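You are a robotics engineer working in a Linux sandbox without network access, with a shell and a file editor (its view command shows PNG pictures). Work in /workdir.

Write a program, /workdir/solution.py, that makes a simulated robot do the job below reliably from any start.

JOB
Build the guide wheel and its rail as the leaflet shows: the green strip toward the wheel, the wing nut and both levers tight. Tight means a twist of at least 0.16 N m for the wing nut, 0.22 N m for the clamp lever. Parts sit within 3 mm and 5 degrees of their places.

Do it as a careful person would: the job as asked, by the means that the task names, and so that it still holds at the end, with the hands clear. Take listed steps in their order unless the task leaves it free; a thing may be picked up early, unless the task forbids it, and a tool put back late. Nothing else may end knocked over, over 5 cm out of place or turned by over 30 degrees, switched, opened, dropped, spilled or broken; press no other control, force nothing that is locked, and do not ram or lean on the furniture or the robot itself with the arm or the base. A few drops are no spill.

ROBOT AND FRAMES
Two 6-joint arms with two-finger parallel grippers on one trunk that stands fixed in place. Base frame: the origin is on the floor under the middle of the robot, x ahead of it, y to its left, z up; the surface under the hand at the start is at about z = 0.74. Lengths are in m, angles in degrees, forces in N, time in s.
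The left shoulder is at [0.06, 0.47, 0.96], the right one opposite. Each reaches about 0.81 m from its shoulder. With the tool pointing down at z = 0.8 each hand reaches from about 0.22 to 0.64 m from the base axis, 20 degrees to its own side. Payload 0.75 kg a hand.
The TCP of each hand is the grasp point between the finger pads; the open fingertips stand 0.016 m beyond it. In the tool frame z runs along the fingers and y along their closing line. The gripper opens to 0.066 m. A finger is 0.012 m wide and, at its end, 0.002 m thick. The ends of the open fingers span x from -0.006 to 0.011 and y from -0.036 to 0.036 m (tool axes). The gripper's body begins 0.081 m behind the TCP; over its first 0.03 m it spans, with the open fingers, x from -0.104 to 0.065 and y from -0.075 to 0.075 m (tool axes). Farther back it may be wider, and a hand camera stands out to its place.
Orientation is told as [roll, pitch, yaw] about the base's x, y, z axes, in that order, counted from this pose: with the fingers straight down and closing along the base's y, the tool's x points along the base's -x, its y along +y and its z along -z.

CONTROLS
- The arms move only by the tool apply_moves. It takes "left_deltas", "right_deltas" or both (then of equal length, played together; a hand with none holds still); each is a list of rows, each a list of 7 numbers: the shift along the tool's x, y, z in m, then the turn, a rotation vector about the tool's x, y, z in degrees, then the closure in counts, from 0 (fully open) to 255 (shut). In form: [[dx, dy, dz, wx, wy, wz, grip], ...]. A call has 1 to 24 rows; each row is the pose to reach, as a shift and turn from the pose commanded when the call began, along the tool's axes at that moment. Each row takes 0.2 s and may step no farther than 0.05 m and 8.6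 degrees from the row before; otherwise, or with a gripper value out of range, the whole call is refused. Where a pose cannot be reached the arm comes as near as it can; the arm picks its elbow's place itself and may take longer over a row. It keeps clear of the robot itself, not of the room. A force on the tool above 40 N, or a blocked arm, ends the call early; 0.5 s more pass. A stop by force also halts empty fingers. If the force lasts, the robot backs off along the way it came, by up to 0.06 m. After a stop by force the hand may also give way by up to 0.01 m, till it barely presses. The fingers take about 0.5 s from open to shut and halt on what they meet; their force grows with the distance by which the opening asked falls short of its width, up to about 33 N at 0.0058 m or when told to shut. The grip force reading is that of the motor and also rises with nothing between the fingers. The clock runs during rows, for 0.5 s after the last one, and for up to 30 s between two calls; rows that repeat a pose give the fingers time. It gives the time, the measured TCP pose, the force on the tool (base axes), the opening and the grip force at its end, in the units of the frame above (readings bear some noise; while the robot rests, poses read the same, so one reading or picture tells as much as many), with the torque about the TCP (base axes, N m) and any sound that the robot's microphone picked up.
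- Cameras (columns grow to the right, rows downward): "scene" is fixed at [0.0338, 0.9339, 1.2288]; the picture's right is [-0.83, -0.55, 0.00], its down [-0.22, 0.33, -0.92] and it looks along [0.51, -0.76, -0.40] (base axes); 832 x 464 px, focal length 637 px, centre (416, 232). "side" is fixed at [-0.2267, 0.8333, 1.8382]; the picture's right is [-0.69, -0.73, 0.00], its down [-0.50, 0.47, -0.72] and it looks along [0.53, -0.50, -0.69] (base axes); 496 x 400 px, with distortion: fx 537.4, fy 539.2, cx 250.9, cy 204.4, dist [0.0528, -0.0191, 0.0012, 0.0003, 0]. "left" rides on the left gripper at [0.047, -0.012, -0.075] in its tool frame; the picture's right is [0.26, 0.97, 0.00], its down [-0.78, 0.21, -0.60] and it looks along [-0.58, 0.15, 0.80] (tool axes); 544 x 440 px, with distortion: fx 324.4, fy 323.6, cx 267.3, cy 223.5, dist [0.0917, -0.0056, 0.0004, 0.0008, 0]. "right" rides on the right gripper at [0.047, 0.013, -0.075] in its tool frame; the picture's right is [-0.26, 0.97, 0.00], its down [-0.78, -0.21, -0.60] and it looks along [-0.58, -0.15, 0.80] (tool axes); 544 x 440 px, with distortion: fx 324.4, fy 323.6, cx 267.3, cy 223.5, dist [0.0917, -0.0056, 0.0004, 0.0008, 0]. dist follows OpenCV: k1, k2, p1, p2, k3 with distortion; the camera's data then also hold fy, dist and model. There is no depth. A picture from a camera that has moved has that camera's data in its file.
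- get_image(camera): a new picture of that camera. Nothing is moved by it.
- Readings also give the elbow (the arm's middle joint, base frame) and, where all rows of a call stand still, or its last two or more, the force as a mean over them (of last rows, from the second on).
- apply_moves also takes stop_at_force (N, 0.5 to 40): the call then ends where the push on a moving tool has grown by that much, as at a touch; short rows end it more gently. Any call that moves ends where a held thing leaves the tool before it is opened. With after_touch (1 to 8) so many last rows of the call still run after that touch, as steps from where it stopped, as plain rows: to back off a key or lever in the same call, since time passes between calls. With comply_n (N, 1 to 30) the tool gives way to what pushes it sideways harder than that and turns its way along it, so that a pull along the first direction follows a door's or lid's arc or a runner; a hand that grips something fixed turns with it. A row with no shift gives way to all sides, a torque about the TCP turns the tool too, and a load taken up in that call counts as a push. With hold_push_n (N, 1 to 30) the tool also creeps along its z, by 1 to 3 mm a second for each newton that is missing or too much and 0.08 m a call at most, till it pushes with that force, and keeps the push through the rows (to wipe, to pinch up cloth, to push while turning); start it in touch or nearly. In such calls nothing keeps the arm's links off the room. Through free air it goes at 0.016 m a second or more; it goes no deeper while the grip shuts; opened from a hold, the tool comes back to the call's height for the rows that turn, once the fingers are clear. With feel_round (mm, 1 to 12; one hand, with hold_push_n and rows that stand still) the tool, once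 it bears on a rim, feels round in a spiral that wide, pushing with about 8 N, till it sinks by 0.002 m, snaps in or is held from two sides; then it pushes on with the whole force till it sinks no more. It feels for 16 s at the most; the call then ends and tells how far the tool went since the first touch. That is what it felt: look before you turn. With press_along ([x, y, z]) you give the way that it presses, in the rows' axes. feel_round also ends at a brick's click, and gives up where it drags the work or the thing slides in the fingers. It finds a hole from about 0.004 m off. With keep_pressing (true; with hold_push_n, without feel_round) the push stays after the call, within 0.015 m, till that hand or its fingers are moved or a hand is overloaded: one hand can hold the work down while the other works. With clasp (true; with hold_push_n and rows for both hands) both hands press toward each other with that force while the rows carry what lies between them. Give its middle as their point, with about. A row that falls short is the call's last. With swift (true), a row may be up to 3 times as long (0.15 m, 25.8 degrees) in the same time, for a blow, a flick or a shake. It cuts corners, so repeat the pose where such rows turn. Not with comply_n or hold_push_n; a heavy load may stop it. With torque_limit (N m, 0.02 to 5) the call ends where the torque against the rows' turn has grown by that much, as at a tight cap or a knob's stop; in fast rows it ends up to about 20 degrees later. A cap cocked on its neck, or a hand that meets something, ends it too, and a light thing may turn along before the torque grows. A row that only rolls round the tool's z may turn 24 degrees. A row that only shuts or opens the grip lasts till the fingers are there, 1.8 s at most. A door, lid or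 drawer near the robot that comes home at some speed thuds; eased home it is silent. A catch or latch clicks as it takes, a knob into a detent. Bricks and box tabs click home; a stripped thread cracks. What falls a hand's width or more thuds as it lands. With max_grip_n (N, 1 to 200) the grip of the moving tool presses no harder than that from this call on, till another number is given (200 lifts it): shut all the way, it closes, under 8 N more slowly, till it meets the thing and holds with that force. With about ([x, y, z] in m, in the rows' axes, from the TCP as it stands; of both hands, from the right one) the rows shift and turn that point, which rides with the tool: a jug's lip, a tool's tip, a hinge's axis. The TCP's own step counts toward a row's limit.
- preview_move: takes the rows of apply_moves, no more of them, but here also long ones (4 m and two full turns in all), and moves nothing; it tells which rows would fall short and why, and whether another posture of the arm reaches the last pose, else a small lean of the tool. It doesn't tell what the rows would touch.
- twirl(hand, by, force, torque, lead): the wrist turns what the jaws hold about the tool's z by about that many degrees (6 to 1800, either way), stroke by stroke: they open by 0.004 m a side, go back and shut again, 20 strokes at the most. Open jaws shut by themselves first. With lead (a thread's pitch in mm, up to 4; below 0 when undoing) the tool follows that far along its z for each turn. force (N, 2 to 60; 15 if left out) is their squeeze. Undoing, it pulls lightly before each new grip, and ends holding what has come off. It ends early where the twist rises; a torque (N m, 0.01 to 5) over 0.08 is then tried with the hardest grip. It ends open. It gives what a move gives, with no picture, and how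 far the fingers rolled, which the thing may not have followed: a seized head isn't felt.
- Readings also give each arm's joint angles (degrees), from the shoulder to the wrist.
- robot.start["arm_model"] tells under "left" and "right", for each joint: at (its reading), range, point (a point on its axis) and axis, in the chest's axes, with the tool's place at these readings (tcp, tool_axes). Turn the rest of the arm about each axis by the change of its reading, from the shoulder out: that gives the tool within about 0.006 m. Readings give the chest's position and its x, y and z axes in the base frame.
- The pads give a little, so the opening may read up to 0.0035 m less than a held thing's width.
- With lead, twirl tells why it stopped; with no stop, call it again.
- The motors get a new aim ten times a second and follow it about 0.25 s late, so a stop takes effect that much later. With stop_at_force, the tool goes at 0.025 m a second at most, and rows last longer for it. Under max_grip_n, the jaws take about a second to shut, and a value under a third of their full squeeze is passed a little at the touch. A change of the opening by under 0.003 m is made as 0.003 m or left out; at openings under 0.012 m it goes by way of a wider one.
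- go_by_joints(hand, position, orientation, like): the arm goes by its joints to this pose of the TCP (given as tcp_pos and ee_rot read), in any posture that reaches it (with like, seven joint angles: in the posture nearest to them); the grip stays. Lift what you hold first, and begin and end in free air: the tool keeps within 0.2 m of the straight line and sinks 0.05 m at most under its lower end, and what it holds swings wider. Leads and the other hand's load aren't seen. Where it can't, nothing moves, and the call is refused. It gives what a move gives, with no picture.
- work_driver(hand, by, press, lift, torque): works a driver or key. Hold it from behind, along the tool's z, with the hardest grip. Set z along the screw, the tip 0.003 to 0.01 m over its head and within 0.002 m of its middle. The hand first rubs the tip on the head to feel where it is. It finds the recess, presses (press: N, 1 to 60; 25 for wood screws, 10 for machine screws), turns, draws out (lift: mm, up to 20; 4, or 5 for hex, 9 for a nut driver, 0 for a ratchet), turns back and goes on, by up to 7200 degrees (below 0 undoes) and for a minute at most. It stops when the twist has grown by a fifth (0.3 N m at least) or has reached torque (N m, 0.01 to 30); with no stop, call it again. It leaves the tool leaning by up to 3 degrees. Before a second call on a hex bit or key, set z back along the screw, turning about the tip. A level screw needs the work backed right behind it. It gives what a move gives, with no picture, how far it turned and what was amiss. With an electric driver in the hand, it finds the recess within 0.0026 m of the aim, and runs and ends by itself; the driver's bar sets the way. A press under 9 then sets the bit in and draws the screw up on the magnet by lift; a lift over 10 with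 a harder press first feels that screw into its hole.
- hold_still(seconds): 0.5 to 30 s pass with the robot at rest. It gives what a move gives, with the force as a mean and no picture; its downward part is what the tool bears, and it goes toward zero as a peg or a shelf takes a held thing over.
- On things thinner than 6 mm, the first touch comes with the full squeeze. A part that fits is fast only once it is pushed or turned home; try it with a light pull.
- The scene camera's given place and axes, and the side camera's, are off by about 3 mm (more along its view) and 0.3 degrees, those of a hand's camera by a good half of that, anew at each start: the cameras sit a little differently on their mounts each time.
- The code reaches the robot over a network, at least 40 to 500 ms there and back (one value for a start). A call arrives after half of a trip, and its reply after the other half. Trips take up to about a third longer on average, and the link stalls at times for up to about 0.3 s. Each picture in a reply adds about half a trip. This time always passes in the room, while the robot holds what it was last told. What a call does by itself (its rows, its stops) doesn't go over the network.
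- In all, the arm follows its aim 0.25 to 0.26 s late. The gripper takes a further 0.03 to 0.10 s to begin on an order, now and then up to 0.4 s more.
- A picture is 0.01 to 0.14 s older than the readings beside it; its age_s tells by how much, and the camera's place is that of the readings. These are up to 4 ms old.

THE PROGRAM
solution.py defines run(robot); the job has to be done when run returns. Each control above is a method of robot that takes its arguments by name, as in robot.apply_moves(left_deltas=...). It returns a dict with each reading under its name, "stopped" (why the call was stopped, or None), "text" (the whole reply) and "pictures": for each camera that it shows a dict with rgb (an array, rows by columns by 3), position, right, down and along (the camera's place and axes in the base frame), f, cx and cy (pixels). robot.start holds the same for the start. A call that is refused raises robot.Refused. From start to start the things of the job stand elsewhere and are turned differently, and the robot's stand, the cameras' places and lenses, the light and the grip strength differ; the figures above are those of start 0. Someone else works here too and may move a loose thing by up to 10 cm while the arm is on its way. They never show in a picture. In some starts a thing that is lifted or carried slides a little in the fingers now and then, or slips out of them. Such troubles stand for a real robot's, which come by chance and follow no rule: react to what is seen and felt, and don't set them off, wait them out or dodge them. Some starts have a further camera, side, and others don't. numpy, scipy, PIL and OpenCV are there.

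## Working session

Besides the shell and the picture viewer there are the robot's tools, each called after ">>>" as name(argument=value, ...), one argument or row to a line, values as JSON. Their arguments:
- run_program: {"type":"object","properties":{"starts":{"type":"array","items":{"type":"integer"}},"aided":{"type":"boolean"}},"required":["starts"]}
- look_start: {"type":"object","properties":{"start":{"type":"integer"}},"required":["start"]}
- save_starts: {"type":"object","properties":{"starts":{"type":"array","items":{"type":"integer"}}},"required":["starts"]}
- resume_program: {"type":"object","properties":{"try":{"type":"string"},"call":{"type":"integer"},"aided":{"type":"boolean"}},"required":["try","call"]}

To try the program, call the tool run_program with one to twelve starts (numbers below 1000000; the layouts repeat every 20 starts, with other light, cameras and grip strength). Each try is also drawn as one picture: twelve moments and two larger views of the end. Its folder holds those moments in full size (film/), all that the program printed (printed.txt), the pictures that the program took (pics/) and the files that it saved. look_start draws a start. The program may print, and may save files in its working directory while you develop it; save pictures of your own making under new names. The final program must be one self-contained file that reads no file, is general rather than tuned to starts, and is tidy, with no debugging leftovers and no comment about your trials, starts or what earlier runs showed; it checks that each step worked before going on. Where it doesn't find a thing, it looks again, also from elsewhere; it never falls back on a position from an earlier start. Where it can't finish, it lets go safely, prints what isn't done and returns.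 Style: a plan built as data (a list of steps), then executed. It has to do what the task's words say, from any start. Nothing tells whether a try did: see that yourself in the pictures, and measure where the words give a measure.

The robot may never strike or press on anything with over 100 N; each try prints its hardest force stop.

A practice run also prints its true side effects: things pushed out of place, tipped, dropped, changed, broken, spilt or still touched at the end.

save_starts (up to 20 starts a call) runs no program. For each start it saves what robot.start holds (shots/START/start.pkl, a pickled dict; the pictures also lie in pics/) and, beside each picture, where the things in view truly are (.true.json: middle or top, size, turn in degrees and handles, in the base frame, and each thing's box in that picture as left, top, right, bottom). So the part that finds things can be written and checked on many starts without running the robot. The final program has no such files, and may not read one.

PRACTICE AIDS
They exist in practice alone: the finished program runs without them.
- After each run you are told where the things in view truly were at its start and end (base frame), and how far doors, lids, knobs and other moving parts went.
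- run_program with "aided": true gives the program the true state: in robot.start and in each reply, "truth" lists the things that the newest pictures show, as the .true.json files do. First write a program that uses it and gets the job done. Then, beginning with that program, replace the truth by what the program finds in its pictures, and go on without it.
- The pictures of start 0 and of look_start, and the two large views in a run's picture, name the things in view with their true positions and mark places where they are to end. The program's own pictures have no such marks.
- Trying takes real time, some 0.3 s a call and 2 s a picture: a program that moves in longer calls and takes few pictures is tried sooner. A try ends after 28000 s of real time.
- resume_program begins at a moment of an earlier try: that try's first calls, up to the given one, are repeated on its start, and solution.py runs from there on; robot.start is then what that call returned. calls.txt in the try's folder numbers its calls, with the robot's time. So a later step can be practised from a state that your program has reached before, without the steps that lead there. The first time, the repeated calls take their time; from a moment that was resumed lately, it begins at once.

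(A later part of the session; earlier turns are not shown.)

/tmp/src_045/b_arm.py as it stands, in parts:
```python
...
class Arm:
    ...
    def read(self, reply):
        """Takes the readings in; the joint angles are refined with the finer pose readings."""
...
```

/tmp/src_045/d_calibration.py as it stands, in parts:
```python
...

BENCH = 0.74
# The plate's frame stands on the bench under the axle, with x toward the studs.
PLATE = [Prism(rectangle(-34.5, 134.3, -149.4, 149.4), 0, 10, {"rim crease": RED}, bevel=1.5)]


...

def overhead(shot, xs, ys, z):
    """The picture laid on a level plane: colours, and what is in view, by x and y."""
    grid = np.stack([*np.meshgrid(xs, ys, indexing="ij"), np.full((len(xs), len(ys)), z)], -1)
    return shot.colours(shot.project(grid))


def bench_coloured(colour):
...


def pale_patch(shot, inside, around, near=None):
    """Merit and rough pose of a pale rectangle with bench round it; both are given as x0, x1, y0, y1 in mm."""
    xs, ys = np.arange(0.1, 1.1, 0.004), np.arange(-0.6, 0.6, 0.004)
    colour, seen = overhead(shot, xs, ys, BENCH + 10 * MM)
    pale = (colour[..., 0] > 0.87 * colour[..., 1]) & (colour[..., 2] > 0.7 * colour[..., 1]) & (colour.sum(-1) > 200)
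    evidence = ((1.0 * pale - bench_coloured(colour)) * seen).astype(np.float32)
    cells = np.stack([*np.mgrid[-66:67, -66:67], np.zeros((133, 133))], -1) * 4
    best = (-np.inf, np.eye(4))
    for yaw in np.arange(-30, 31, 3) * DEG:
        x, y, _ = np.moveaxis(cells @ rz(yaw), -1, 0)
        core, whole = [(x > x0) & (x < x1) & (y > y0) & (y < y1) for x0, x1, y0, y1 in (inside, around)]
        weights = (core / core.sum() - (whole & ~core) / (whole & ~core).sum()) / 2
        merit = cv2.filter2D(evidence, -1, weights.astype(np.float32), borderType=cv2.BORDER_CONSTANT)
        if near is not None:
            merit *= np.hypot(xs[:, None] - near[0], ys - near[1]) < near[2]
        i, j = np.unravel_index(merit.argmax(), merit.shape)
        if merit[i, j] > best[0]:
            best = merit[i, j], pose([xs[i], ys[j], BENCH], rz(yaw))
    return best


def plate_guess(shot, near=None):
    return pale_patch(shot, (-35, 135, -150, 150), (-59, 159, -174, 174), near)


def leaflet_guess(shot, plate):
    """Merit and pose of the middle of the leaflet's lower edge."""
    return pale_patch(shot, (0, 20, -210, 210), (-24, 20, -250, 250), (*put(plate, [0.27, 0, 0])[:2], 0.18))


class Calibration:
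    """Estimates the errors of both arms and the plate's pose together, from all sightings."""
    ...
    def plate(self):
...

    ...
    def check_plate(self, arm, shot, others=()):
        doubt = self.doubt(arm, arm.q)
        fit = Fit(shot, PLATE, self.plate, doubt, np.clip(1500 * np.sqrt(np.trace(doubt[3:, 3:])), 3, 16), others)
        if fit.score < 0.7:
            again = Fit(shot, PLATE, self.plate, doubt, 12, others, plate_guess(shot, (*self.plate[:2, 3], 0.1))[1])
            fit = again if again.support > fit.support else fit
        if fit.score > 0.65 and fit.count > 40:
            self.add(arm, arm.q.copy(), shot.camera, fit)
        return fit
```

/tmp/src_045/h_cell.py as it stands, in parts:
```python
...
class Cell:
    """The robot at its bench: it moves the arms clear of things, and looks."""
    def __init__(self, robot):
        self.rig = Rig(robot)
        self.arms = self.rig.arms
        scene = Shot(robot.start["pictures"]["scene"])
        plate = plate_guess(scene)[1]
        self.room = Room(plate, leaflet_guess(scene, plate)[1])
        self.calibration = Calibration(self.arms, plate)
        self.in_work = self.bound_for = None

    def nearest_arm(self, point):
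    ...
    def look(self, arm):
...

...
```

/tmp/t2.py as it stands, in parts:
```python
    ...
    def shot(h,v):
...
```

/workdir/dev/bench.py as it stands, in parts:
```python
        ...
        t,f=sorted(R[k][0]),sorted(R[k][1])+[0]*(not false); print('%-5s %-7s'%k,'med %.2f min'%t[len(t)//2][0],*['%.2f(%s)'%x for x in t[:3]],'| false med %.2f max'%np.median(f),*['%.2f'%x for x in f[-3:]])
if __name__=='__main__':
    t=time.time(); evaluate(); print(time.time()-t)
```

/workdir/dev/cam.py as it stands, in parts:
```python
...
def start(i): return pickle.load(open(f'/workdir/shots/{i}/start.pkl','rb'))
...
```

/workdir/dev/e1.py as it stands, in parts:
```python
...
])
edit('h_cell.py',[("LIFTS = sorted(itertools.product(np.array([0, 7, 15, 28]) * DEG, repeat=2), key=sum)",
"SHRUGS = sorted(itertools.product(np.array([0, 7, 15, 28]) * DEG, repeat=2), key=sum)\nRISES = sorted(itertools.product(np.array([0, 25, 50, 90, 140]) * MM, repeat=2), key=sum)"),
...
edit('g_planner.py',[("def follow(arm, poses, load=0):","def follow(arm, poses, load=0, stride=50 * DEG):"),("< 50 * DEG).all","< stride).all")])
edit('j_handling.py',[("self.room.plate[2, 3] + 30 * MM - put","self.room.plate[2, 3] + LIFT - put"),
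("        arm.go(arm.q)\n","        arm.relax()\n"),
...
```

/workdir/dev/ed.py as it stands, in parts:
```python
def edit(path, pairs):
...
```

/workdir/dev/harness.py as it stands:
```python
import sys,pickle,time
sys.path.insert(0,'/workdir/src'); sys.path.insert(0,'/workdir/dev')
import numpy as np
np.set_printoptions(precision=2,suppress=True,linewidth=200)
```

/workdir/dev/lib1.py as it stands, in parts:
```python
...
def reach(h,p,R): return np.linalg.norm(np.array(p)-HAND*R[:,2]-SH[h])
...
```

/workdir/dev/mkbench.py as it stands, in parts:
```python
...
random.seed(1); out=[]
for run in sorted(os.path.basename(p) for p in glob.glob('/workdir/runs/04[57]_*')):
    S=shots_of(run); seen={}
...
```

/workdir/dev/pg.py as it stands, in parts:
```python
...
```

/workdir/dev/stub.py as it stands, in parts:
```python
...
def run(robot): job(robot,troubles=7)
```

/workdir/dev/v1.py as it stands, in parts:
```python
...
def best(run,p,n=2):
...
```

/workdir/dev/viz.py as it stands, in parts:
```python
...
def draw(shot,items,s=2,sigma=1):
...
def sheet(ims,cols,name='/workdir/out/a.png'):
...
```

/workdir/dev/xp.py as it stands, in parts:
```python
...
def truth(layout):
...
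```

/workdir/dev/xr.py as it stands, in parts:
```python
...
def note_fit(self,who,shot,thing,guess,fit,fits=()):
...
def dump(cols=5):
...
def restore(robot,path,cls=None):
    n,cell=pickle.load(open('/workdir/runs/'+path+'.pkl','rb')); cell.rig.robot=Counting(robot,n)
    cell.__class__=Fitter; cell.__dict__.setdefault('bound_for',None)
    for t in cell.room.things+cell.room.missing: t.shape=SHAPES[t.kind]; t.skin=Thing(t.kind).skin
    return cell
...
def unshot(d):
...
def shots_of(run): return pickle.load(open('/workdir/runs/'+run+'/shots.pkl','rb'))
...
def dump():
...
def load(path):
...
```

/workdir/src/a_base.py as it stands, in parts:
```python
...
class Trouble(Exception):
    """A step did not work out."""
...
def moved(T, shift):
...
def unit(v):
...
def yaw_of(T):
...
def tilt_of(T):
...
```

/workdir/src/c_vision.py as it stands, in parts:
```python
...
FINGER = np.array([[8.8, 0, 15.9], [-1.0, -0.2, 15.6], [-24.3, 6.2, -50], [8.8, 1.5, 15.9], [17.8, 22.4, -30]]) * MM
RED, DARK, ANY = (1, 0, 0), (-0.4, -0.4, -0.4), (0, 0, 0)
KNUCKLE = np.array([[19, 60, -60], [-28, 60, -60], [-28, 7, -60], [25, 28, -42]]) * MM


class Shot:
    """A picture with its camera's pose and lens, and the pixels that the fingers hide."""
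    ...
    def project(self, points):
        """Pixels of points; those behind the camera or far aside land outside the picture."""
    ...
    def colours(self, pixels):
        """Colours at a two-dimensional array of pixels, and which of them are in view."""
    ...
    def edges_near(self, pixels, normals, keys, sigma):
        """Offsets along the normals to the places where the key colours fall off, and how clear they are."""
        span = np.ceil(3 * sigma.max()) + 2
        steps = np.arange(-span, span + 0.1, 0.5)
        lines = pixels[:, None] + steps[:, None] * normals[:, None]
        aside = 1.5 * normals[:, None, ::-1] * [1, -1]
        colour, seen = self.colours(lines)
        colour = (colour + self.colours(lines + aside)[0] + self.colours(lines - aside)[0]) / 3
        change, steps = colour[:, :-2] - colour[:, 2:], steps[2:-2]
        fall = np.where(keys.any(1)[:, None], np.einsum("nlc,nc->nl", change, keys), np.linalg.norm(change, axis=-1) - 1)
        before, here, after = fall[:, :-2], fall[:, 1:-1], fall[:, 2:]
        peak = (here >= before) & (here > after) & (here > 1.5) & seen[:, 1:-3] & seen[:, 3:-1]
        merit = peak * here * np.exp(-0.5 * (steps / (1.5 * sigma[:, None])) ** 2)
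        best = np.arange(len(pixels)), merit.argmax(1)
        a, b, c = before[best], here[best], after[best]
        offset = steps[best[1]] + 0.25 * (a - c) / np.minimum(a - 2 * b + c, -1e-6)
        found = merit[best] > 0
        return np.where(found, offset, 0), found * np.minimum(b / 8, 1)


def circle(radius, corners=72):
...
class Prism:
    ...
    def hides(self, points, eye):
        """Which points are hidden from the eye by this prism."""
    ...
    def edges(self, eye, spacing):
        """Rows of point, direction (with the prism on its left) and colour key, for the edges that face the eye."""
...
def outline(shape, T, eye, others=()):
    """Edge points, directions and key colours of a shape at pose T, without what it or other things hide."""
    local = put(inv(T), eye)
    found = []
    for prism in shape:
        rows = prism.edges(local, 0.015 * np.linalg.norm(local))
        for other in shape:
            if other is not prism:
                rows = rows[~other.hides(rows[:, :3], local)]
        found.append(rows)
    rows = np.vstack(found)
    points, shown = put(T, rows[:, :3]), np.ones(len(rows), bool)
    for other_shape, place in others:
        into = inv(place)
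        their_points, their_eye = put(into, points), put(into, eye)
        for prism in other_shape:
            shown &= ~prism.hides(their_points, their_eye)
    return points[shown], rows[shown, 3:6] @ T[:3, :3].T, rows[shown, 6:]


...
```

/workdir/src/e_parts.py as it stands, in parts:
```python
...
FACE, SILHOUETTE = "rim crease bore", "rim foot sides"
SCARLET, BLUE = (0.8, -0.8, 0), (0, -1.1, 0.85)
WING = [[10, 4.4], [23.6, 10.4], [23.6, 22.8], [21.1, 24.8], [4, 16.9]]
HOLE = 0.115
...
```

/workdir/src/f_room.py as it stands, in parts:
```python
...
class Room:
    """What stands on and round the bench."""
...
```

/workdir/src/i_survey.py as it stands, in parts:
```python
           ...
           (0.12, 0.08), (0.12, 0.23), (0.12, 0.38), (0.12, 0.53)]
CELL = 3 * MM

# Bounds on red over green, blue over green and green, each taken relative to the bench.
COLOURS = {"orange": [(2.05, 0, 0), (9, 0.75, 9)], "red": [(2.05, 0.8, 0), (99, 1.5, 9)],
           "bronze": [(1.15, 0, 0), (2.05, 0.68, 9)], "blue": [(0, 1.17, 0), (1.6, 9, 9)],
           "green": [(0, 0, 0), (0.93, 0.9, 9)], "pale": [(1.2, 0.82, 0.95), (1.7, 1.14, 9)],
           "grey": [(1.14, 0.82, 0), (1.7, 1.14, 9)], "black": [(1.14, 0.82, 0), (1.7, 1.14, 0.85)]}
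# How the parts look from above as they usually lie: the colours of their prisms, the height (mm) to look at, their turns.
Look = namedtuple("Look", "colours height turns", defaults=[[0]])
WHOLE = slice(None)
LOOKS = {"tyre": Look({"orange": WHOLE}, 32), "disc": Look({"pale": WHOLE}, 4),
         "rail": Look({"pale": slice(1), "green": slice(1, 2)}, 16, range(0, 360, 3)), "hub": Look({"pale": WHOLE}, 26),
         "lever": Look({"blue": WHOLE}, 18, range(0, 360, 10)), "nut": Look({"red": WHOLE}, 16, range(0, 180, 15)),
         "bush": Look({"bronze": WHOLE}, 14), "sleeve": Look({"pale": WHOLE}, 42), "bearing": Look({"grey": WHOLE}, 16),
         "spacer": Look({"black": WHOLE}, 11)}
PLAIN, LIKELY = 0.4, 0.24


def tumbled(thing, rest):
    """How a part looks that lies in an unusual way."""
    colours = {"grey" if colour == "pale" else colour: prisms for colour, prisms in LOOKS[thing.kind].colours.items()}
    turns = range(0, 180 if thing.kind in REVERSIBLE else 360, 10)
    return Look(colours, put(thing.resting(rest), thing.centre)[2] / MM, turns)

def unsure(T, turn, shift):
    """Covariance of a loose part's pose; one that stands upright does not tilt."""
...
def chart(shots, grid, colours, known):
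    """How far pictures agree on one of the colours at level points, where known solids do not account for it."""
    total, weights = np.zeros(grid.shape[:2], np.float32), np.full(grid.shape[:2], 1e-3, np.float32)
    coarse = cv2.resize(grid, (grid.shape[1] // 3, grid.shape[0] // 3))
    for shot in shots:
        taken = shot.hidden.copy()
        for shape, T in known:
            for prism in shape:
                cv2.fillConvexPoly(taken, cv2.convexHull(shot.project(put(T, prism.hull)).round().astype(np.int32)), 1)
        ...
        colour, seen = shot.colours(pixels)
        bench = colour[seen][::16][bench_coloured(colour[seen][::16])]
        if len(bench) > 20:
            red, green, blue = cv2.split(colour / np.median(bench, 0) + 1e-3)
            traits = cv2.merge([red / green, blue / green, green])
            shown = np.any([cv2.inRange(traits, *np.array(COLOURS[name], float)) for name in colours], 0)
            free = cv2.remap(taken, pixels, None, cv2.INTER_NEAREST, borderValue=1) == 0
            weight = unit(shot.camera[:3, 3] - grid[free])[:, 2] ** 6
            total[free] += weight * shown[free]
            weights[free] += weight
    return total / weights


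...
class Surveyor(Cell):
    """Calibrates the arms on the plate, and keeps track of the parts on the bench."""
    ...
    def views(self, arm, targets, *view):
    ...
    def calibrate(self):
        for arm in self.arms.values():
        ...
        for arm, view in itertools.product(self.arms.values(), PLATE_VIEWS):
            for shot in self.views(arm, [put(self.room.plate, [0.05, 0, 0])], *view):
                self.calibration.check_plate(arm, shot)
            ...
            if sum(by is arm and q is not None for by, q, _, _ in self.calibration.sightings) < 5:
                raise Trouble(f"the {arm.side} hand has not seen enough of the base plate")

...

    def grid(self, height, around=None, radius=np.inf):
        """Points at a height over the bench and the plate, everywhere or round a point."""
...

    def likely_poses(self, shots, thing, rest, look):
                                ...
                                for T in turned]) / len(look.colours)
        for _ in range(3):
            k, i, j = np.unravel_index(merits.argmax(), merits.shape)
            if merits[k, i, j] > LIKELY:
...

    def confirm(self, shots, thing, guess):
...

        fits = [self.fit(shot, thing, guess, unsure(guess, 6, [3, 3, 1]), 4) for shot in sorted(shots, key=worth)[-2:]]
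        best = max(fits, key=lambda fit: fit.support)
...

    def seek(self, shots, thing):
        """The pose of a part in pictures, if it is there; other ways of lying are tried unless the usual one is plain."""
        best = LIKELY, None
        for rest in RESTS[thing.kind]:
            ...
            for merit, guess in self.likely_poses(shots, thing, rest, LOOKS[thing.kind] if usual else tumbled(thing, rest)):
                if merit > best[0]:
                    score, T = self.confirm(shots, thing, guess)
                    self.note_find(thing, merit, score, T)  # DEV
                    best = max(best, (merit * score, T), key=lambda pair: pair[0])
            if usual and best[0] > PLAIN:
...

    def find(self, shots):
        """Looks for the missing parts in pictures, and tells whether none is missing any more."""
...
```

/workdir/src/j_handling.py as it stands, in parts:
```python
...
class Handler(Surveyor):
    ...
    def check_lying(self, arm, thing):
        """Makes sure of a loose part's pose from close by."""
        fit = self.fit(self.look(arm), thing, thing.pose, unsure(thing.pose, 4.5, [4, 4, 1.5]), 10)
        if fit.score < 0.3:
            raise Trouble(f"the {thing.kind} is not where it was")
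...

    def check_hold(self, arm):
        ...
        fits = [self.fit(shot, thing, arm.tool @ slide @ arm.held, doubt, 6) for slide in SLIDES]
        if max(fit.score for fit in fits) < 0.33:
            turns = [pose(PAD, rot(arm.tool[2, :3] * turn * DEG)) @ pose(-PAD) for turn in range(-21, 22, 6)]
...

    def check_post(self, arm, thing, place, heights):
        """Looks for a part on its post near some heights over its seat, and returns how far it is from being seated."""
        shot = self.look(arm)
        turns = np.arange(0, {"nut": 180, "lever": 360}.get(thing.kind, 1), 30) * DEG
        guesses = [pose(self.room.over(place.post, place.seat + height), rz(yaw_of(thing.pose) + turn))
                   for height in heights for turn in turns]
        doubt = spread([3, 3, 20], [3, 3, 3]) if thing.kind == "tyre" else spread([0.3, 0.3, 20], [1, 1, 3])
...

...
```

```bash
cd /workdir/dev; cat ed.py; cat > e50.py <<'E'
from ed import edit
edit('c_vision.py',[
('''        change, steps = colour[:, :-2] - colour[:, 2:], steps[2:-2]
''','''        light = np.clip(colour[:, 1:-1].max(-1, keepdims=True) / 130, 0.5, 1)
        change, steps = (colour[:, :-2] - colour[:, 2:]) / light, steps[2:-2]
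'''),
('''RED, DARK, ANY = (1, 0, 0), (-0.4, -0.4, -0.4), (0, 0, 0)
KNUCKLE = np.array([[19, 60, -60], [-28, 60, -60], [-28, 7, -60], [25, 28, -42]]) * MM
''','''KNUCKLE = np.array([[19, 60, -60], [-28, 60, -60], [-28, 7, -60], [25, 28, -42]]) * MM
# Colour keys of edges. The last two tell a part from its surroundings only, not from itself.
RED, DARK, ANY, SCARLET, BLUE = (1, 0, 0), (-0.4, -0.4, -0.4), (0, 0, 0), (0.8, -0.8, 0), (0, -1.1, 0.85)
'''),
('''        for other in shape:
            if other is not prism:
                rows = rows[~other.hides(rows[:, :3], local)]
        found.append(rows)
''','''        blends = (rows[:, None, 6:] == (SCARLET, BLUE)).all(2).any(1, keepdims=True)
        ends, shown = rows[:, :3] + 0.05 * blends * unit(rows[:, :3] - local), np.ones(len(rows), bool)
        for other in shape:
            if other is not prism:
                shown &= ~other.hides(ends, local)
        found.append(rows[shown])
'''),
])
edit('e_parts.py',[('''SCARLET, BLUE = (0.8, -0.8, 0), (0, -1.1, 0.85)
''','')])
edit('d_calibration.py',[
(('def overhead(','def pale_patch('),'''# Bounds on red over green, blue over green and green, each taken relative to the bench.
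COLOURS = {"orange": [(2.05, 0, 0), (9, 0.75, 9)], "red": [(2.05, 0.8, 0), (99, 1.5, 9)],
           "bronze": [(1.15, 0, 0), (2.05, 0.78, 9)], "blue": [(0, 1.17, 0), (1.6, 9, 9)],
           "green": [(0, 0, 0), (0.93, 0.9, 9)], "pale": [(1.2, 0.82, 0.95), (1.7, 1.14, 9)],
           "grey": [(1.14, 0.82, 0), (1.7, 1.14, 9)], "black": [(1.14, 0.82, 0), (1.7, 1.14, 0.85)]}
BENCH_COLOUR = [(0.8, 0.85, 0), (1.13, 1.2, 9)]


def traits(colour, seen):
    """Red over green, blue over green and green, relative to the bench in the same picture."""
    red, green, blue = (samples := colour[seen][::16]).T
    bench = samples[(red < 0.9 * green) & (blue > 0.8 * green) & (blue < 1.3 * green)]
    red, green, blue = cv2.split(colour / np.median(bench, 0) + 1e-3) if len(bench) > 20 else np.zeros((3, *seen.shape)) + np.nan
    return cv2.merge([red / green, blue / green, green])


def within(values, bounds):
    return cv2.inRange(values, *np.array(bounds, float)) > 0


'''),
('''    colour, seen = overhead(shot, xs, ys, BENCH + 10 * MM)
    pale = (colour[..., 0] > 0.87 * colour[..., 1]) & (colour[..., 2] > 0.7 * colour[..., 1]) & (colour.sum(-1) > 200)
    evidence = ((1.0 * pale - bench_coloured(colour)) * seen).astype(np.float32)
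''','''    grid = np.dstack([*np.meshgrid(xs, ys, indexing="ij"), np.full((len(xs), len(ys)), BENCH + 10 * MM)])
    colour, seen = shot.colours(shot.project(grid))
    values = traits(colour, seen)
    pale = within(values, COLOURS["grey"]) & ~within(values, COLOURS["black"])
    evidence = ((1.0 * pale - within(values, BENCH_COLOUR)) * seen).astype(np.float32)
'''),
('''def pale_patch(shot, inside, around, near=None):
    """Merit and rough pose of a pale rectangle with bench round it; both are given as x0, x1, y0, y1 in mm."""''',
'''def pale_patch(shot, inside, around, near, radius):
    """Merit and rough pose of a pale rectangle with bench round it; both are given as x0, x1, y0, y1 in mm."""'''),
('''        if near is not None:
            merit *= np.hypot(xs[:, None] - near[0], ys - near[1]) < near[2]
''','''        merit *= np.hypot(xs[:, None] - near[0], ys - near[1]) < radius
'''),
('''def plate_guess(shot, near=None):
    return pale_patch(shot, (-35, 135, -150, 150), (-59, 159, -174, 174), near)
''','''def plate_guess(shot, near=WORK_AREA, radius=0.22):
    return pale_patch(shot, (-35, 135, -150, 150), (-59, 159, -174, 174), near, radius)
'''),
('''(-24, 20, -250, 250), (*put(plate, [0.27, 0, 0])[:2], 0.18))''','''(-24, 20, -250, 250), put(plate, [0.27, 0, 0]), 0.18)'''),
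('''plate_guess(shot, (*self.plate[:2, 3], 0.1))[1]''','''plate_guess(shot, self.plate[:3, 3], 0.1)[1]'''),
('''BENCH = 0.74
''','''BENCH = 0.74
# The middle of the area that both arms reach.
WORK_AREA = np.array([0.42, 0, BENCH])
'''),
])
edit('i_survey.py',[
(('# Bounds on red over green','# How the parts look from above'),''),
('''        bench = colour[seen][::16][bench_coloured(colour[seen][::16])]
        if len(bench) > 20:
            red, green, blue = cv2.split(colour / np.median(bench, 0) + 1e-3)
            traits = cv2.merge([red / green, blue / green, green])
            shown = np.any([cv2.inRange(traits, *np.array(COLOURS[name], float)) for name in colours], 0)
            free = cv2.remap(taken, pixels, None, cv2.INTER_NEAREST, borderValue=1) == 0
            weight = unit(shot.camera[:3, 3] - grid[free])[:, 2] ** 6
            total[free] += weight * shown[free]
            weights[free] += weight
''','''        values = traits(colour, seen)
        shown = np.any([within(values, COLOURS[name]) for name in colours], 0)
        free = (cv2.remap(taken, pixels, None, cv2.INTER_NEAREST, borderValue=1) == 0) & np.isfinite(values[..., 2])
        weight = unit(shot.camera[:3, 3] - grid[free])[:, 2] ** 6
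        total[free] += weight * shown[free]
        weights[free] += weight
'''),
])
E
python3 e50.py; python3 - <<'E'
import re
s=open('pg.py').read()
s=s[:s.index("    b=[]")]+"    rows.append((n%20,n,m,T,ml,L))\nfor k in range(20):\n    print(k,' | '.join('%d %.2f %.0f %.0f %.0f L %.2f %.0f %.0f %.0f'%(n,m,*T[:2,3]*1e3,yaw_of(T)/DEG,ml,*L[:2,3]*1e3,yaw_of(L)/DEG) for kk,n,m,T,ml,L in rows if kk==k))\n"
open('pg.py','w').write(s)
E
python3 pg.py
```

```text
def edit(path, pairs):
    path='/workdir/src/'+path if '/' not in path else path
    s=open(path).read()
    for old,new in pairs:
        if isinstance(old,tuple):
            a=s.index(old[0]); b=s.index(old[1],a) if old[1] else len(s); s=s[:a]+new+s[b:]
        else:
            assert s.count(old)==1,(path,old,s.count(old)); s=s.replace(old,new)
    open(path,'w').write(s)
0 0 0.70 532 24 3 L 0.97 812 -20 0 | 60 0.76 532 32 3 L 0.98 812 -8 0 | 80 0.75 536 32 3 L 0.98 820 -12 0 | 100 0.85 520 48 0 L 0.90 800 0 0
1 1 0.77 528 0 0 L 0.84 804 -32 -6 | 41 0.78 524 -8 3 L 0.84 788 -44 -6 | 61 0.76 528 -8 3 L 0.86 800 -40 -6 | 81 0.78 532 -16 0 L 0.86 812 -56 -6 | 101 0.85 528 0 0 L 0.83 800 -36 -6
2 2 0.77 428 36 0 L 0.88 636 -8 9 | 62 0.72 432 36 0 L 0.91 640 -8 9 | 82 0.55 428 40 0 L 0.73 624 24 9 | 102 0.70 428 48 0 L 0.89 632 12 9
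3 3 0.65 488 -68 0 L 0.80 672 -140 -12 | 43 0.75 480 -36 0 L 0.82 672 -112 -15 | 63 0.70 476 -48 0 L 0.83 664 -120 -15 | 83 0.74 484 -64 0 L 0.85 676 -160 -12 | 103 0.68 488 -52 0 L 0.83 676 -164 -12
4 4 0.71 424 -116 0 L 0.89 660 -204 9 | 44 0.74 436 -92 -3 L 0.89 680 -172 6 | 64 0.68 432 -96 0 L 0.88 672 -176 6 | 84 0.65 432 -80 -3 L 0.88 668 -188 6 | 104 0.77 420 -100 0 L 0.91 656 -176 6
5 5 0.79 480 4 0 L 0.80 748 32 -3 | 45 0.71 472 -4 0 L 0.77 740 -28 -3 | 65 0.65 476 -20 3 L 0.70 744 4 -3 | 85 0.76 484 -8 3 L 0.84 756 24 -3 | 105 0.73 484 -20 3 L 0.81 752 -16 -3
6 6 0.79 420 -8 0 L 0.90 688 -84 -3 | 46 0.75 436 -12 0 L 0.88 708 -104 0 | 66 0.77 436 -8 0 L 0.89 708 -96 0 | 86 0.87 424 4 0 L 0.90 688 -72 -3 | 106 0.79 428 -12 0 L 0.87 700 -88 -3
7 7 0.79 440 40 3 L 0.90 704 76 0 | 67 0.85 428 52 0 L 0.92 692 84 0 | 87 0.76 424 40 0 L 0.85 692 64 0 | 107 0.71 432 48 0 L 0.89 692 52 0
8 8 0.73 520 -112 -3 L 0.88 760 -64 -6 | 48 0.83 536 -100 0 L 0.91 788 -40 -6 | 68 0.72 532 -128 -3 L 0.91 776 -76 -6 | 88 0.75 532 -116 3 L 0.93 784 -40 -6
9 9 0.66 428 4 -3 L 0.69 708 -32 -3 | 49 0.70 424 -12 0 L 0.67 700 -76 -3 | 69 0.73 436 4 0 L 0.73 716 -32 0 | 89 0.69 440 -20 3 L 0.70 720 -72 0
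10 10 0.62 480 8 0 L 0.88 728 36 -3 | 70 0.66 488 -8 0 L 0.92 744 8 -3 | 90 0.70 492 -8 0 L 0.93 748 16 -3
11 11 0.72 428 -68 0 L 0.89 704 -96 0 | 71 0.71 432 -64 3 L 0.82 712 -84 0 | 91 0.69 428 -60 0 L 0.87 708 -76 -3
12 12 0.69 428 48 3 L 0.88 680 136 -3 | 52 0.70 436 44 3 L 0.85 680 132 0 | 72 0.73 428 56 0 L 0.90 680 140 -3 | 92 0.74 420 40 3 L 0.87 672 128 -3
13 13 0.70 436 -20 0 L 0.89 700 -28 6 | 53 0.75 428 -20 0 L 0.90 688 -28 6 | 73 0.78 424 0 0 L 0.91 688 16 6 | 93 0.68 432 -24 3 L 0.89 696 -8 6
14 14 0.79 472 96 0 L 0.89 732 128 -3 | 74 0.80 484 92 0 L 0.91 752 124 -3 | 94 0.78 484 88 3 L 0.90 752 124 -3
15 15 0.75 472 64 0 L 0.92 716 188 -3 | 75 0.76 472 44 0 L 0.92 724 172 -3 | 95 0.68 468 48 0 L 0.85 716 192 -3
16 16 0.78 476 -56 0 L 0.87 668 24 0 | 56 0.75 484 -68 0 L 0.83 668 4 0 | 76 0.69 480 -60 -3 L 0.82 668 0 0 | 96 0.74 476 -64 0 L 0.88 668 24 0
17 17 0.61 484 28 3 L 0.97 764 116 0 | 77 0.76 476 44 3 L 0.94 748 120 0 | 97 0.66 480 36 0 L 0.90 756 120 0
18 18 0.73 480 -12 0 L 0.85 728 84 3 | 58 0.75 484 -4 0 L 0.86 736 72 3 | 78 0.79 488 -12 0 L 0.85 736 24 3 | 98 0.79 472 -28 0 L 0.82 720 44 3
19 19 0.65 532 -52 -3 L 0.87 784 -60 9 | 59 0.60 528 -68 -3 L 0.85 776 -80 9 | 79 0.64 532 -36 -3 L 0.88 776 -48 9 | 99 0.69 528 -40 0 L 0.89 784 -44 9
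```

```bash
cd /workdir/dev; sed -n 40,80p xp.py; cat > fb.py <<'E'
"finder benchmark on first surveys"
from xr import *
import i_survey
cv2.setNumThreads(1)
def one(run):
    n=int(run.split('start')[1]); S=shots_of(run); first=[]
    for d in S:
        if 'survey' in d['who']: first.append(d)
        elif first: break
    if not first: return []
    first=first[:22] if len(first)<30 else first[:len(first)//2]
    c=load(f'{run}/s00'); tr=[(k,np.array(t['middle'] if 'middle' in t else t['top'])) for k,ts in truth(n%20).items() for t in ts if k in SHAPES]
    out=[]
    def nf(self,thing,m,s,T):
        p=put(T,thing.centre); ok=any(k==thing.kind and np.linalg.norm((p-q)[:2])<(.03 if k in('lever',) else .012) for k,q in tr)
        out.append((run[-2:],thing.kind,m,s,ok,(p*1e3).round(),round(tilt_of(T)/DEG)))
    Cell.note_find=nf; t=time.process_time(); done=c.find([unshot(d) for d in first])
    bad=[t.kind for t in c.room.things if not any(k==t.kind and np.linalg.norm((t.middle-q)[:2])<(.03 if k=='lever' else .012) for k,q in tr)]
    print(run,len(first),'missing',[t.kind for t in c.room.missing],'wrong',bad,'%.0fs'%(time.process_time()-t),flush=True); return out
if __name__=='__main__':
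    from multiprocessing import Pool
    runs=sorted(os.path.basename(p) for p in glob.glob('/workdir/runs/'+(sys.argv[1] if len(sys.argv)>1 else '04[57]_*')))
    with Pool(2) as P: R=sum(P.map(one,runs,1),[])
    pickle.dump(R,open('/workdir/out/fb.pkl','wb'))
E
cat > e51.py <<'E'
from ed import edit
edit('i_survey.py',[
('PLAIN, LIKELY = 0.4, 0.24','PLAIN, SURE, LIKELY = 0.5, 0.3, 0.15'),
('best = LIKELY, None','best = SURE, None'),
('if merit > best[0]:','if np.sqrt(merit) > best[0]:'),
('(merit * score, T)','(np.sqrt(merit) * score, T)'),
])
E
python3 e51.py; python3 fb.py
```

```text
        return f
def checkpoint(rig,name,**things):
    r=rig.robot; rig.call('hold_still',seconds=.5); rig.robot=None
    pickle.dump((r.n,rig,things),open(name+'.pkl','wb')); rig.robot=r; print('checkpoint',name,'call',r.n)
def restore(robot,path):
    n,rig,things=pickle.load(open('/workdir/runs/'+path+'.pkl','rb')); rig.robot=Counting(robot,n); return rig,things
def truth(layout):
    T={}
    for t in json.load(open(f'/workdir/shots/{layout%20}/pics/000_scene.true.json'))['things']: T.setdefault(t['name'].split()[-1],[]).append(t)
    return T
def layout(): return int(os.path.basename(os.getcwd()).split('start')[1].split('_')[0])multiprocessing.pool.RemoteTraceback: 
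"""
Traceback (most recent call last):
  File "/workdir/dev/fb.py", line 12, in one
    c=load(f'{run}/s00'); tr=[(k,np.array(t['middle'] if 'middle' in t else t['top'])) for k,ts in truth(n%20).items() for t in ts if k in SHAPES]
                                                                            ~^^^^^^^
KeyError: 'top'
"""

The above exception was the direct cause of the following exception:

Traceback (most recent call last):
  File "/workdir/dev/fb.py", line 23, in <module>
    with Pool(2) as P: R=sum(P.map(one,runs,1),[])
                             ~~~~~^^^^^^^^^^^^
KeyError: 'top'
```

```bash
cd /workdir/dev; python3 -c "
from xp import truth
print(truth(0)['lever'][0])"; grep -n "def tguess" -A8 xq.py
```

```text
{'name': 'clamp lever', 'centre': [0.533, -0.444, 0.752], 'size': [0.078, 0.032, 0.043], 'yaw': 165.0, 'tilt': 95, 'foot_top_z': [0.73, 0.775], 'box': [549, 163, 577, 185]}
8:def tguess(cal,t):
9-    plate=cal.plate; a=yaw_of(plate); g=np.round((rz(-a)@plate[:3,3]-[.03,.04,0])/.05)*.05+[.03,.04,0]; c=put(plate,np.array(t['centre'])-g); c[2]=plate[2,3]
10-    T=pose(c,rz(t['yaw']*DEG+a))
11-    if t['name'].endswith('lever'): T=T@pose([-.023,.0215,0])@LYING
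12-    if t['name'].endswith('rail'): T=T@pose(R=rz(np.pi))
13-    return T
14-PICS=[]
15-def see(arm,name,T,cov,search,others=()):
16-    sh=snap(arm); f=Fit(sh,SHAPES[name],T,cov,search,others); PICS.append(draw(sh,[(SHAPES[name],f.pose)],1)); tw=twist_to(T,f.pose)
```

```bash
cd /workdir/dev; python3 - <<'E'
s=open('fb.py').read()
s=s.replace("np.array(t['middle'] if 'middle' in t else t['top'])","put(plate,np.array(t['centre'])-g)").replace("c=load(f'{run}/s00'); tr=","c=load(f'{run}/s00'); plate=c.room.plate; g=np.round((rz(-yaw_of(plate))@plate[:3,3]-[.03,.04,0])/.05)*.05+[.03,.04,0]; tr=")
open('fb.py','w').write(s)
E
python3 fb.py; cat > fb2.py <<'E'
import pickle,numpy as np
R=pickle.load(open('/workdir/out/fb.pkl','rb'))
for k in sorted({r[1] for r in R}):
    v=lambda r:r[2]**.5*r[3]
    tp={}
    for r in R:
        if r[1]==k and r[4]:
            key=(r[0],tuple((r[5][:2]/60).round())); 
            key=next((kk for kk in tp if kk[0]==r[0] and np.linalg.norm(tp[kk][5]-r[5])<45),key)
            if key not in tp or v(r)>v(tp[key]): tp[key]=r
    t=sorted(tp.values(),key=v); f=sorted([r for r in R if r[1]==k and not r[4]],key=v)
    print('%-8s'%k,len(t),*['%.2f=%.2f*%.2f(%s)'%(v(r),r[2],r[3],r[0]) for r in t[:3]],'| false',len(f),*['%.2f=%.2f*%.2f(%s %s %d)'%(v(r),r[2],r[3],r[0],r[5][:2],r[6]) for r in f[-2:]])
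E
python3 fb2.py
```

```text
045_start22 22 missing [] wrong [] 21s
045_start20 22 missing [] wrong [] 25s
045_start26 22 missing [] wrong [] 21s
045_start27 22 missing [] wrong [] 28s
045_start30 22 missing [] wrong [] 19s
045_start31 22 missing [] wrong [] 18s
045_start33 22 missing [] wrong [] 20s
045_start34 22 missing [] wrong [] 20s
045_start35 22 missing [] wrong [] 19s
045_start36 22 missing [] wrong [] 24s
045_start37 22 missing [] wrong [] 21s
045_start39 22 missing [] wrong [] 19s
047_start41 22 missing ['lever'] wrong [] 24s
047_start44 22 missing [] wrong [] 16s
047_start45 22 missing ['sleeve'] wrong [] 19s
047_start46 22 missing [] wrong [] 16s
047_start49 22 missing [] wrong [] 26s
047_start52 22 missing [] wrong [] 19s
047_start48 132 missing ['bush'] wrong [] 59s
047_start53 22 missing [] wrong [] 20s
047_start56 22 missing [] wrong [] 17s
047_start58 22 missing [] wrong [] 16s
047_start59 22 missing [] wrong [] 25s
bearing  23 0.31=0.77*0.36(27) 0.35=0.75*0.41(33) 0.38=0.78*0.43(20) | false 56 0.19=0.43*0.30(27 [341. 156.] 0) 0.21=0.71*0.25(44 [246. 369.] 0)
bush     23 0.29=0.40*0.46(48) 0.33=0.80*0.37(53) 0.34=0.50*0.49(33) | false 68 0.13=0.49*0.19(48 [ 829. -788.] 90) 0.14=0.63*0.18(20 [ 670. -627.] 86)
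disc     23 0.58=0.79*0.65(44) 0.60=0.78*0.68(27) 0.61=0.79*0.69(46) | false 4 0.07=0.36*0.11(44 [387. 195.] 0) 0.07=0.37*0.12(27 [281. 329.] 0)
hub      23 0.43=0.71*0.51(27) 0.48=0.66*0.59(59) 0.51=0.65*0.63(39) | false 0
lever    46 0.27=0.62*0.34(41) 0.50=0.79*0.56(49) 0.51=0.58*0.67(35) | false 70 0.27=0.62*0.35(45 [ 377. -429.] 96) 0.29=0.59*0.38(49 [ 343. -440.] 93)
nut      23 0.36=0.69*0.44(27) 0.44=0.70*0.52(59) 0.45=0.71*0.53(39) | false 0
rail     23 0.50=0.68*0.61(37) 0.56=0.83*0.62(49) 0.58=0.73*0.68(36) | false 46 0.51=0.64*0.64(46 [ 452. -239.] 0) 0.53=0.70*0.63(35 [ 493. -164.] 0)
sleeve   46 0.29=0.31*0.52(45) 0.42=0.81*0.46(49) 0.42=0.86*0.45(20) | false 42 0.20=0.70*0.24(59 [ 390. -343.] 90) 0.20=0.70*0.24(59 [ 390. -343.] 90)
spacer   23 0.45=0.73*0.53(20) 0.50=0.77*0.57(52) 0.51=0.60*0.66(44) | false 14 0.22=0.81*0.25(20 [ 852. -627.] 90) 0.22=0.80*0.25(20 [832. 729.] 91)
tyre     23 0.39=0.60*0.50(27) 0.39=0.48*0.57(41) 0.40=0.54*0.54(20) | false 1 0.05=0.26*0.09(41 [744. 262.] 0)
```

```bash
cd /workdir/dev; python3 - <<'E'
from ed import edit
edit('c_vision.py',[('light = np.clip(colour[:, 1:-1].max(-1, keepdims=True) / 130, 0.5, 1)','light = np.clip(colour.mean(1).max(1) / 130, 0.5, 1)[:, None, None]')])
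E
sed -i 's/first=first\[:22\] if len(first)<30 else first\[:len(first)\/\/2\]/first=first[:22]/' fb.py; python3 fb.py | grep -v "missing \[\] wrong \[\]"; python3 fb2.py
```

```text
047_start41 22 missing ['lever'] wrong [] 20s
bearing  23 0.45=0.75*0.51(33) 0.48=0.77*0.55(53) 0.49=0.82*0.54(34) | false 29 0.20=0.43*0.30(27 [341. 156.] 0) 0.23=0.71*0.27(44 [246. 369.] 0)
bush     23 0.34=0.50*0.48(33) 0.47=0.46*0.69(35) 0.52=0.48*0.75(48) | false 10 0.07=0.65*0.09(33 [ 258. -688.] 88) 0.09=0.56*0.12(35 [358. 717.] 88)
disc     23 0.58=0.79*0.66(44) 0.63=0.77*0.71(39) 0.64=0.79*0.72(46) | false 2 0.05=0.35*0.08(44 [353. 228.] 0) 0.06=0.36*0.10(44 [387. 195.] 0)
hub      23 0.55=0.65*0.68(39) 0.56=0.67*0.68(44) 0.62=0.66*0.76(59) | false 0
lever    46 0.27=0.74*0.31(41) 0.54=0.79*0.61(49) 0.55=0.59*0.72(58) | false 57 0.28=0.62*0.36(45 [ 377. -429.] 97) 0.28=0.62*0.36(45 [ 377. -429.] 97)
nut      23 0.62=0.72*0.73(44) 0.63=0.62*0.80(33) 0.65=0.73*0.76(20) | false 0
rail     23 0.61=0.68*0.74(27) 0.65=0.73*0.75(33) 0.66=0.68*0.80(37) | false 46 0.54=0.67*0.66(45 [ 473. -222.] 0) 0.54=0.70*0.64(35 [ 494. -164.] 0)
sleeve   46 0.38=0.31*0.68(45) 0.52=0.85*0.57(20) 0.54=0.81*0.60(49) | false 6 0.15=0.26*0.29(45 [ 501. -467.] 0) 0.15=0.69*0.18(45 [ 504. -468.] 88)
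spacer   23 0.40=0.73*0.47(20) 0.41=0.77*0.47(52) 0.43=0.60*0.56(44) | false 27 0.23=0.80*0.25(20 [832. 729.] 90) 0.23=0.81*0.26(20 [ 851. -627.] 91)
tyre     23 0.62=0.48*0.89(41) 0.63=0.60*0.81(44) 0.64=0.63*0.81(37) | false 0
```

```bash
cd /workdir/dev; grep -n "find lever" ../runs/047_start41/log.txt | head -20; cat > v3.py <<'E'
from xr import *
run='047_start41'; S=[unshot(d) for d in shots_of(run) if 'survey' in d['who']][:22]; c=load(run+'/s00'); ims=[]
_f=Surveyor.fit
def fit(self,shot,thing,guess,*a,**k):
    f=_f(self,shot,thing,guess,*a,**k)
    if thing.kind=='lever':
        u,v=np.clip(shot.project(guess[:3,3]).astype(int),60,[480,380]); im=draw(shot,[(thing.shape,f.pose)],3)[3*v-180:3*v+180,3*u-180:3*u+180].copy(); cv2.putText(im,'%.2f/%d'%(f.score,f.count),(4,16),0,.6,(255,255,0),2); ims.append(im)
    return f
Surveyor.fit=fit; c.room.missing=[t for t in c.room.missing if t.kind=='lever']; c.find(S); print(*LOG[:8],sep='\n'); sheet(ims[:8],4)
E
python3 v3.py
```

```text
175:   find lever 0.76*0.61 [ 683. -352.  758.] yaw -27 tilt 95
176:   find lever 0.75*0.25 [ 702. -228.  759.] yaw 89 tilt 88
177:   find lever 0.58*0.07 [ 742. -227.  759.] yaw -89 tilt 93
178:   find lever 0.75*0.25 [ 702. -228.  759.] yaw 89 tilt 88
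179:   find lever 0.58*0.07 [ 742. -227.  759.] yaw -89 tilt 93
180:   find lever 0.41*0.14 [ 726. -199.  759.] yaw -12 tilt 94
181:   find lever 0.60*0.21 [ 748. -225.  759.] yaw 96 tilt 92
182:   find lever 0.59*0.31 [ 711. -228.  759.] yaw -89 tilt 95
183:   find lever 0.43*0.09 [ 730. -241.  759.] yaw -1 tilt 91
184:   find lever 0.62*0.23 [ 727. -228.  741.] yaw 87 tilt 0
185:   find lever 0.49*0.16 [ 712. -229.  741.] yaw -27 tilt 0
186:   find lever 0.48*0.15 [ 726. -227.  741.] yaw -169 tilt 0
187:   find lever 0.62*0.23 [ 726. -229.  784.] yaw 78 tilt 175
188:   find lever 0.49*0.15 [ 725. -228.  784.] yaw -170 tilt 176
189:   find lever 0.48*0.21 [ 710. -230.  784.] yaw -28 tilt 177
280:   find lever 0.75*0.48 [ 709. -227.  759.] yaw 91 tilt 92
281:   find lever 0.58*0.05 [ 741. -226.  759.] yaw -87 tilt 93
282:   find lever 0.41*0.17 [ 726. -199.  759.] yaw 5 tilt 94
283:   find lever 0.57*0.21 [ 748. -225.  759.] yaw 96 tilt 92
284:   find lever 0.57*0.33 [ 711. -227.  759.] yaw -88 tilt 94
   find lever 0.76*0.76 [ 683. -352.  758.] yaw -28 tilt 95
   find lever 0.74*0.31 [ 702. -228.  759.] yaw 89 tilt 88
   find lever 0.58*0.10 [ 740. -227.  759.] yaw -89 tilt 94
   find lever 0.74*0.31 [ 702. -228.  759.] yaw 89 tilt 88
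   find lever 0.58*0.10 [ 740. -227.  759.] yaw -89 tilt 94
   find lever 0.41*0.11 [ 728. -201.  759.] yaw -9 tilt 96
   find lever 0.60*0.22 [ 748. -225.  759.] yaw 94 tilt 91
   find lever 0.59*0.33 [ 711. -228.  759.] yaw -90 tilt 94
```

View /workdir/out/a.png

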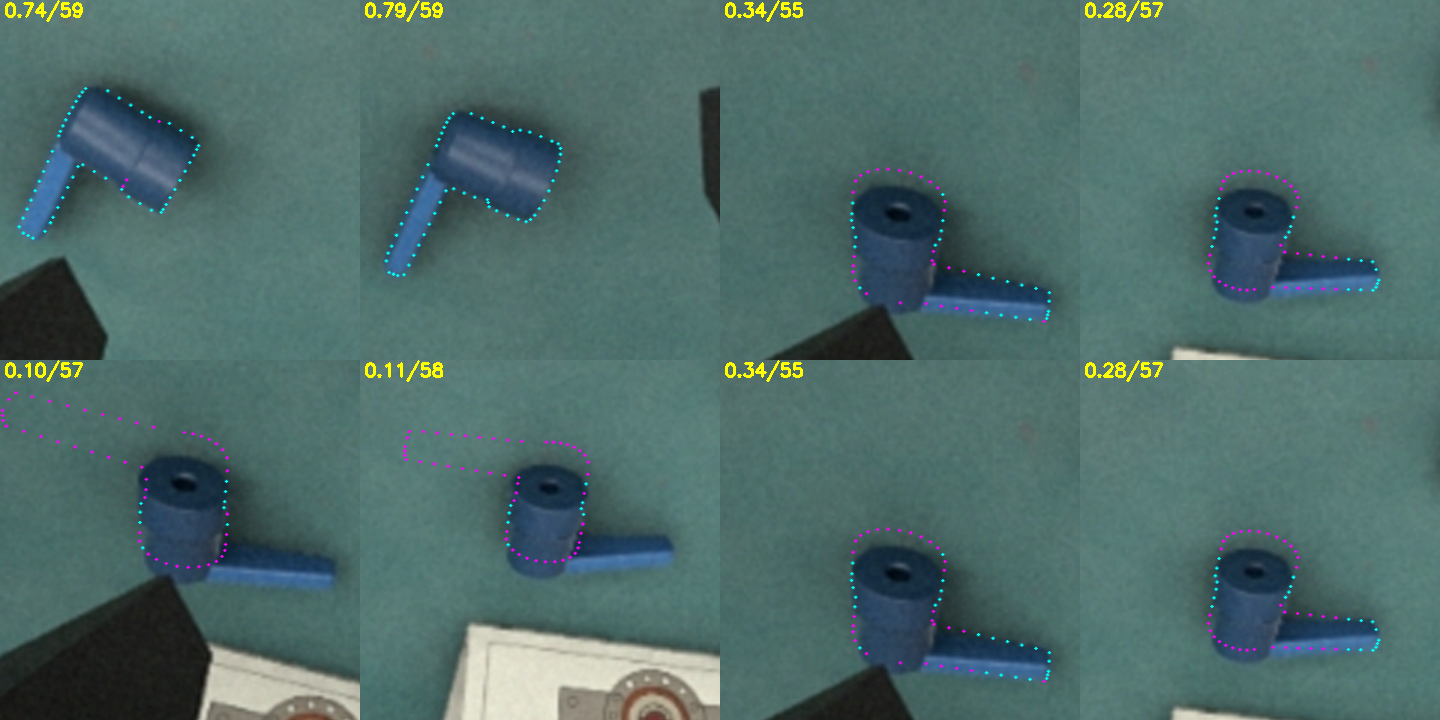

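```bash
cd /workdir/dev; cat > e52.py <<'E'
from ed import edit
edit('i_survey.py',[
('''    def grid(self, height''','''    def fit_lying(self, shot, thing, guess, doubt, search):
        """Fits a loose part near a guess, and also from places round it if that fit is middling."""
        fits = [self.fit(shot, thing, guess, doubt, search)]
        if 0.17 < fits[0].score < 0.5:
            fits += [self.fit(shot, thing, moved(guess, [*shift, 0]), doubt, search) for shift in circle(8 * MM, 5)]
        return max(fits, key=lambda fit: fit.support)

    def grid(self, height'''),
('''fits = [self.fit(shot, thing, guess, unsure(guess, 6, [3, 3, 1]), 4) for shot in sorted(shots, key=worth)[-2:]]''',
 '''fits = [self.fit_lying(shot, thing, guess, unsure(guess, 6, [3, 3, 1]), 4) for shot in sorted(shots, key=worth)[-2:]]'''),
('''        for _ in range(3):
            k, i, j''','''        merits *= np.min([np.linalg.norm(grid - arm.shoulder, axis=-1) for arm in self.arms.values()], 0) < FARTHEST
        for _ in range(3):
            k, i, j'''),
('CELL = 3 * MM\n','CELL = 3 * MM\nFARTHEST = 0.82\n'),
('''            for shot in self.views(arm, [put(self.room.plate, [0.05, 0, 0])], *view):''','''            for shot in self.views(arm, [put(self.room.plate, [0.05, 0, 0])], *view):'''),
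('''                raise Trouble(f"the {arm.side} hand has not seen enough of the base plate")''',
'''                for shot in self.views(arm, [WORK_AREA], 0.42, 0):
                    self.begin(plate_guess(shot)[1])
                raise Trouble(f"the {arm.side} hand has not seen enough of the base plate")'''),
])
edit('h_cell.py',[
('''        scene = Shot(robot.start["pictures"]["scene"])
        plate = plate_guess(scene)[1]
        self.room = Room(plate, leaflet_guess(scene, plate)[1])
        self.calibration = Calibration(self.arms, plate)
        self.in_work = self.bound_for = None
''','''        self.scene = Shot(robot.start["pictures"]["scene"])
        self.in_work = self.bound_for = None
        self.begin(plate_guess(self.scene)[1])

    def begin(self, plate):
        """Starts afresh from a rough pose of the plate."""
        self.room = Room(plate, leaflet_guess(self.scene, plate)[1])
        self.calibration = Calibration(self.arms, plate)
'''),
])
edit('j_handling.py',[
('''        fit = self.fit(self.look(arm), thing, thing.pose, unsure(thing.pose, 4.5, [4, 4, 1.5]), 10)
''','''        shot = self.look(arm)
        fit = self.fit_lying(shot, thing, thing.pose, unsure(thing.pose, 4.5, [4, 4, 1.5]), 10)
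        self.note_fit("lying", shot, thing, thing.pose, fit)  # DEV
'''),
('if max(fit.score for fit in fits) < 0.33:','if max(fit.score for fit in fits) < 0.42:'),
])
E
python3 e52.py; python3 fb.py | grep -v "missing \[\] wrong \[\]"; python3 fb2.py; grep -n "START\|arm.errors\|\.errors" ../src/*.py | head
```

```text
bearing  23 0.45=0.75*0.51(33) 0.48=0.77*0.55(53) 0.49=0.82*0.54(34) | false 28 0.20=0.43*0.30(27 [341. 156.] 0) 0.24=0.71*0.28(44 [246. 369.] 0)
bush     23 0.34=0.50*0.48(33) 0.47=0.46*0.69(35) 0.52=0.48*0.75(48) | false 10 0.07=0.65*0.09(33 [ 258. -688.] 88) 0.09=0.56*0.12(35 [358. 717.] 88)
disc     23 0.58=0.79*0.66(44) 0.63=0.77*0.71(39) 0.64=0.79*0.72(46) | false 2 0.05=0.35*0.08(44 [353. 228.] 0) 0.06=0.36*0.10(44 [387. 195.] 0)
hub      23 0.55=0.65*0.68(39) 0.56=0.67*0.68(44) 0.62=0.66*0.76(59) | false 0
lever    46 0.54=0.79*0.61(49) 0.55=0.59*0.72(58) 0.57=0.58*0.74(35) | false 52 0.29=0.61*0.37(44 [ 343. -548.] 95) 0.29=0.61*0.37(44 [ 343. -548.] 95)
nut      23 0.62=0.72*0.73(44) 0.63=0.62*0.80(33) 0.65=0.73*0.76(20) | false 0
rail     23 0.61=0.68*0.74(27) 0.65=0.73*0.75(33) 0.66=0.68*0.80(37) | false 46 0.54=0.67*0.66(45 [ 473. -222.] 0) 0.54=0.70*0.64(35 [ 494. -164.] 0)
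sleeve   46 0.38=0.31*0.68(45) 0.52=0.85*0.57(20) 0.54=0.81*0.60(49) | false 4 0.16=0.26*0.32(45 [ 510. -467.] 0) 0.19=0.69*0.23(45 [ 508. -467.] 85)
spacer   23 0.41=0.77*0.47(52) 0.44=0.73*0.52(20) 0.45=0.60*0.58(44) | false 23 0.24=0.84*0.26(44 [ 777. -787.] 89) 0.27=0.82*0.30(31 [ 781. -733.] 89)
tyre     23 0.62=0.48*0.89(41) 0.63=0.60*0.81(44) 0.64=0.63*0.81(37) | false 0
../src/b_arm.py:35:        self.errors = np.zeros(len(UNKNOWN))
../src/b_arm.py:68:        return q + self.error_terms(q) @ self.errors[:10]
../src/b_arm.py:83:        return twisted(CAMERA_MOUNT[self.side], self.errors[10:])
../src/b_arm.py:95:            q = q - self.error_terms(q) @ self.errors[:10]
../src/d_calibration.py:125:                self.arms[side].errors = self.values[slot]
../src/g_planner.py:89:    q = postures(arm.shoulder, np.array(poses)) - arm.errors[:6]
../src/l_screws.py:8:FORK_START, FORK_END = -105 * DEG, 160 * DEG
../src/l_screws.py:71:            arm.roll(FORK_START + (azimuth - yaw_of(nut.pose) - FORK_START) % np.pi)
```

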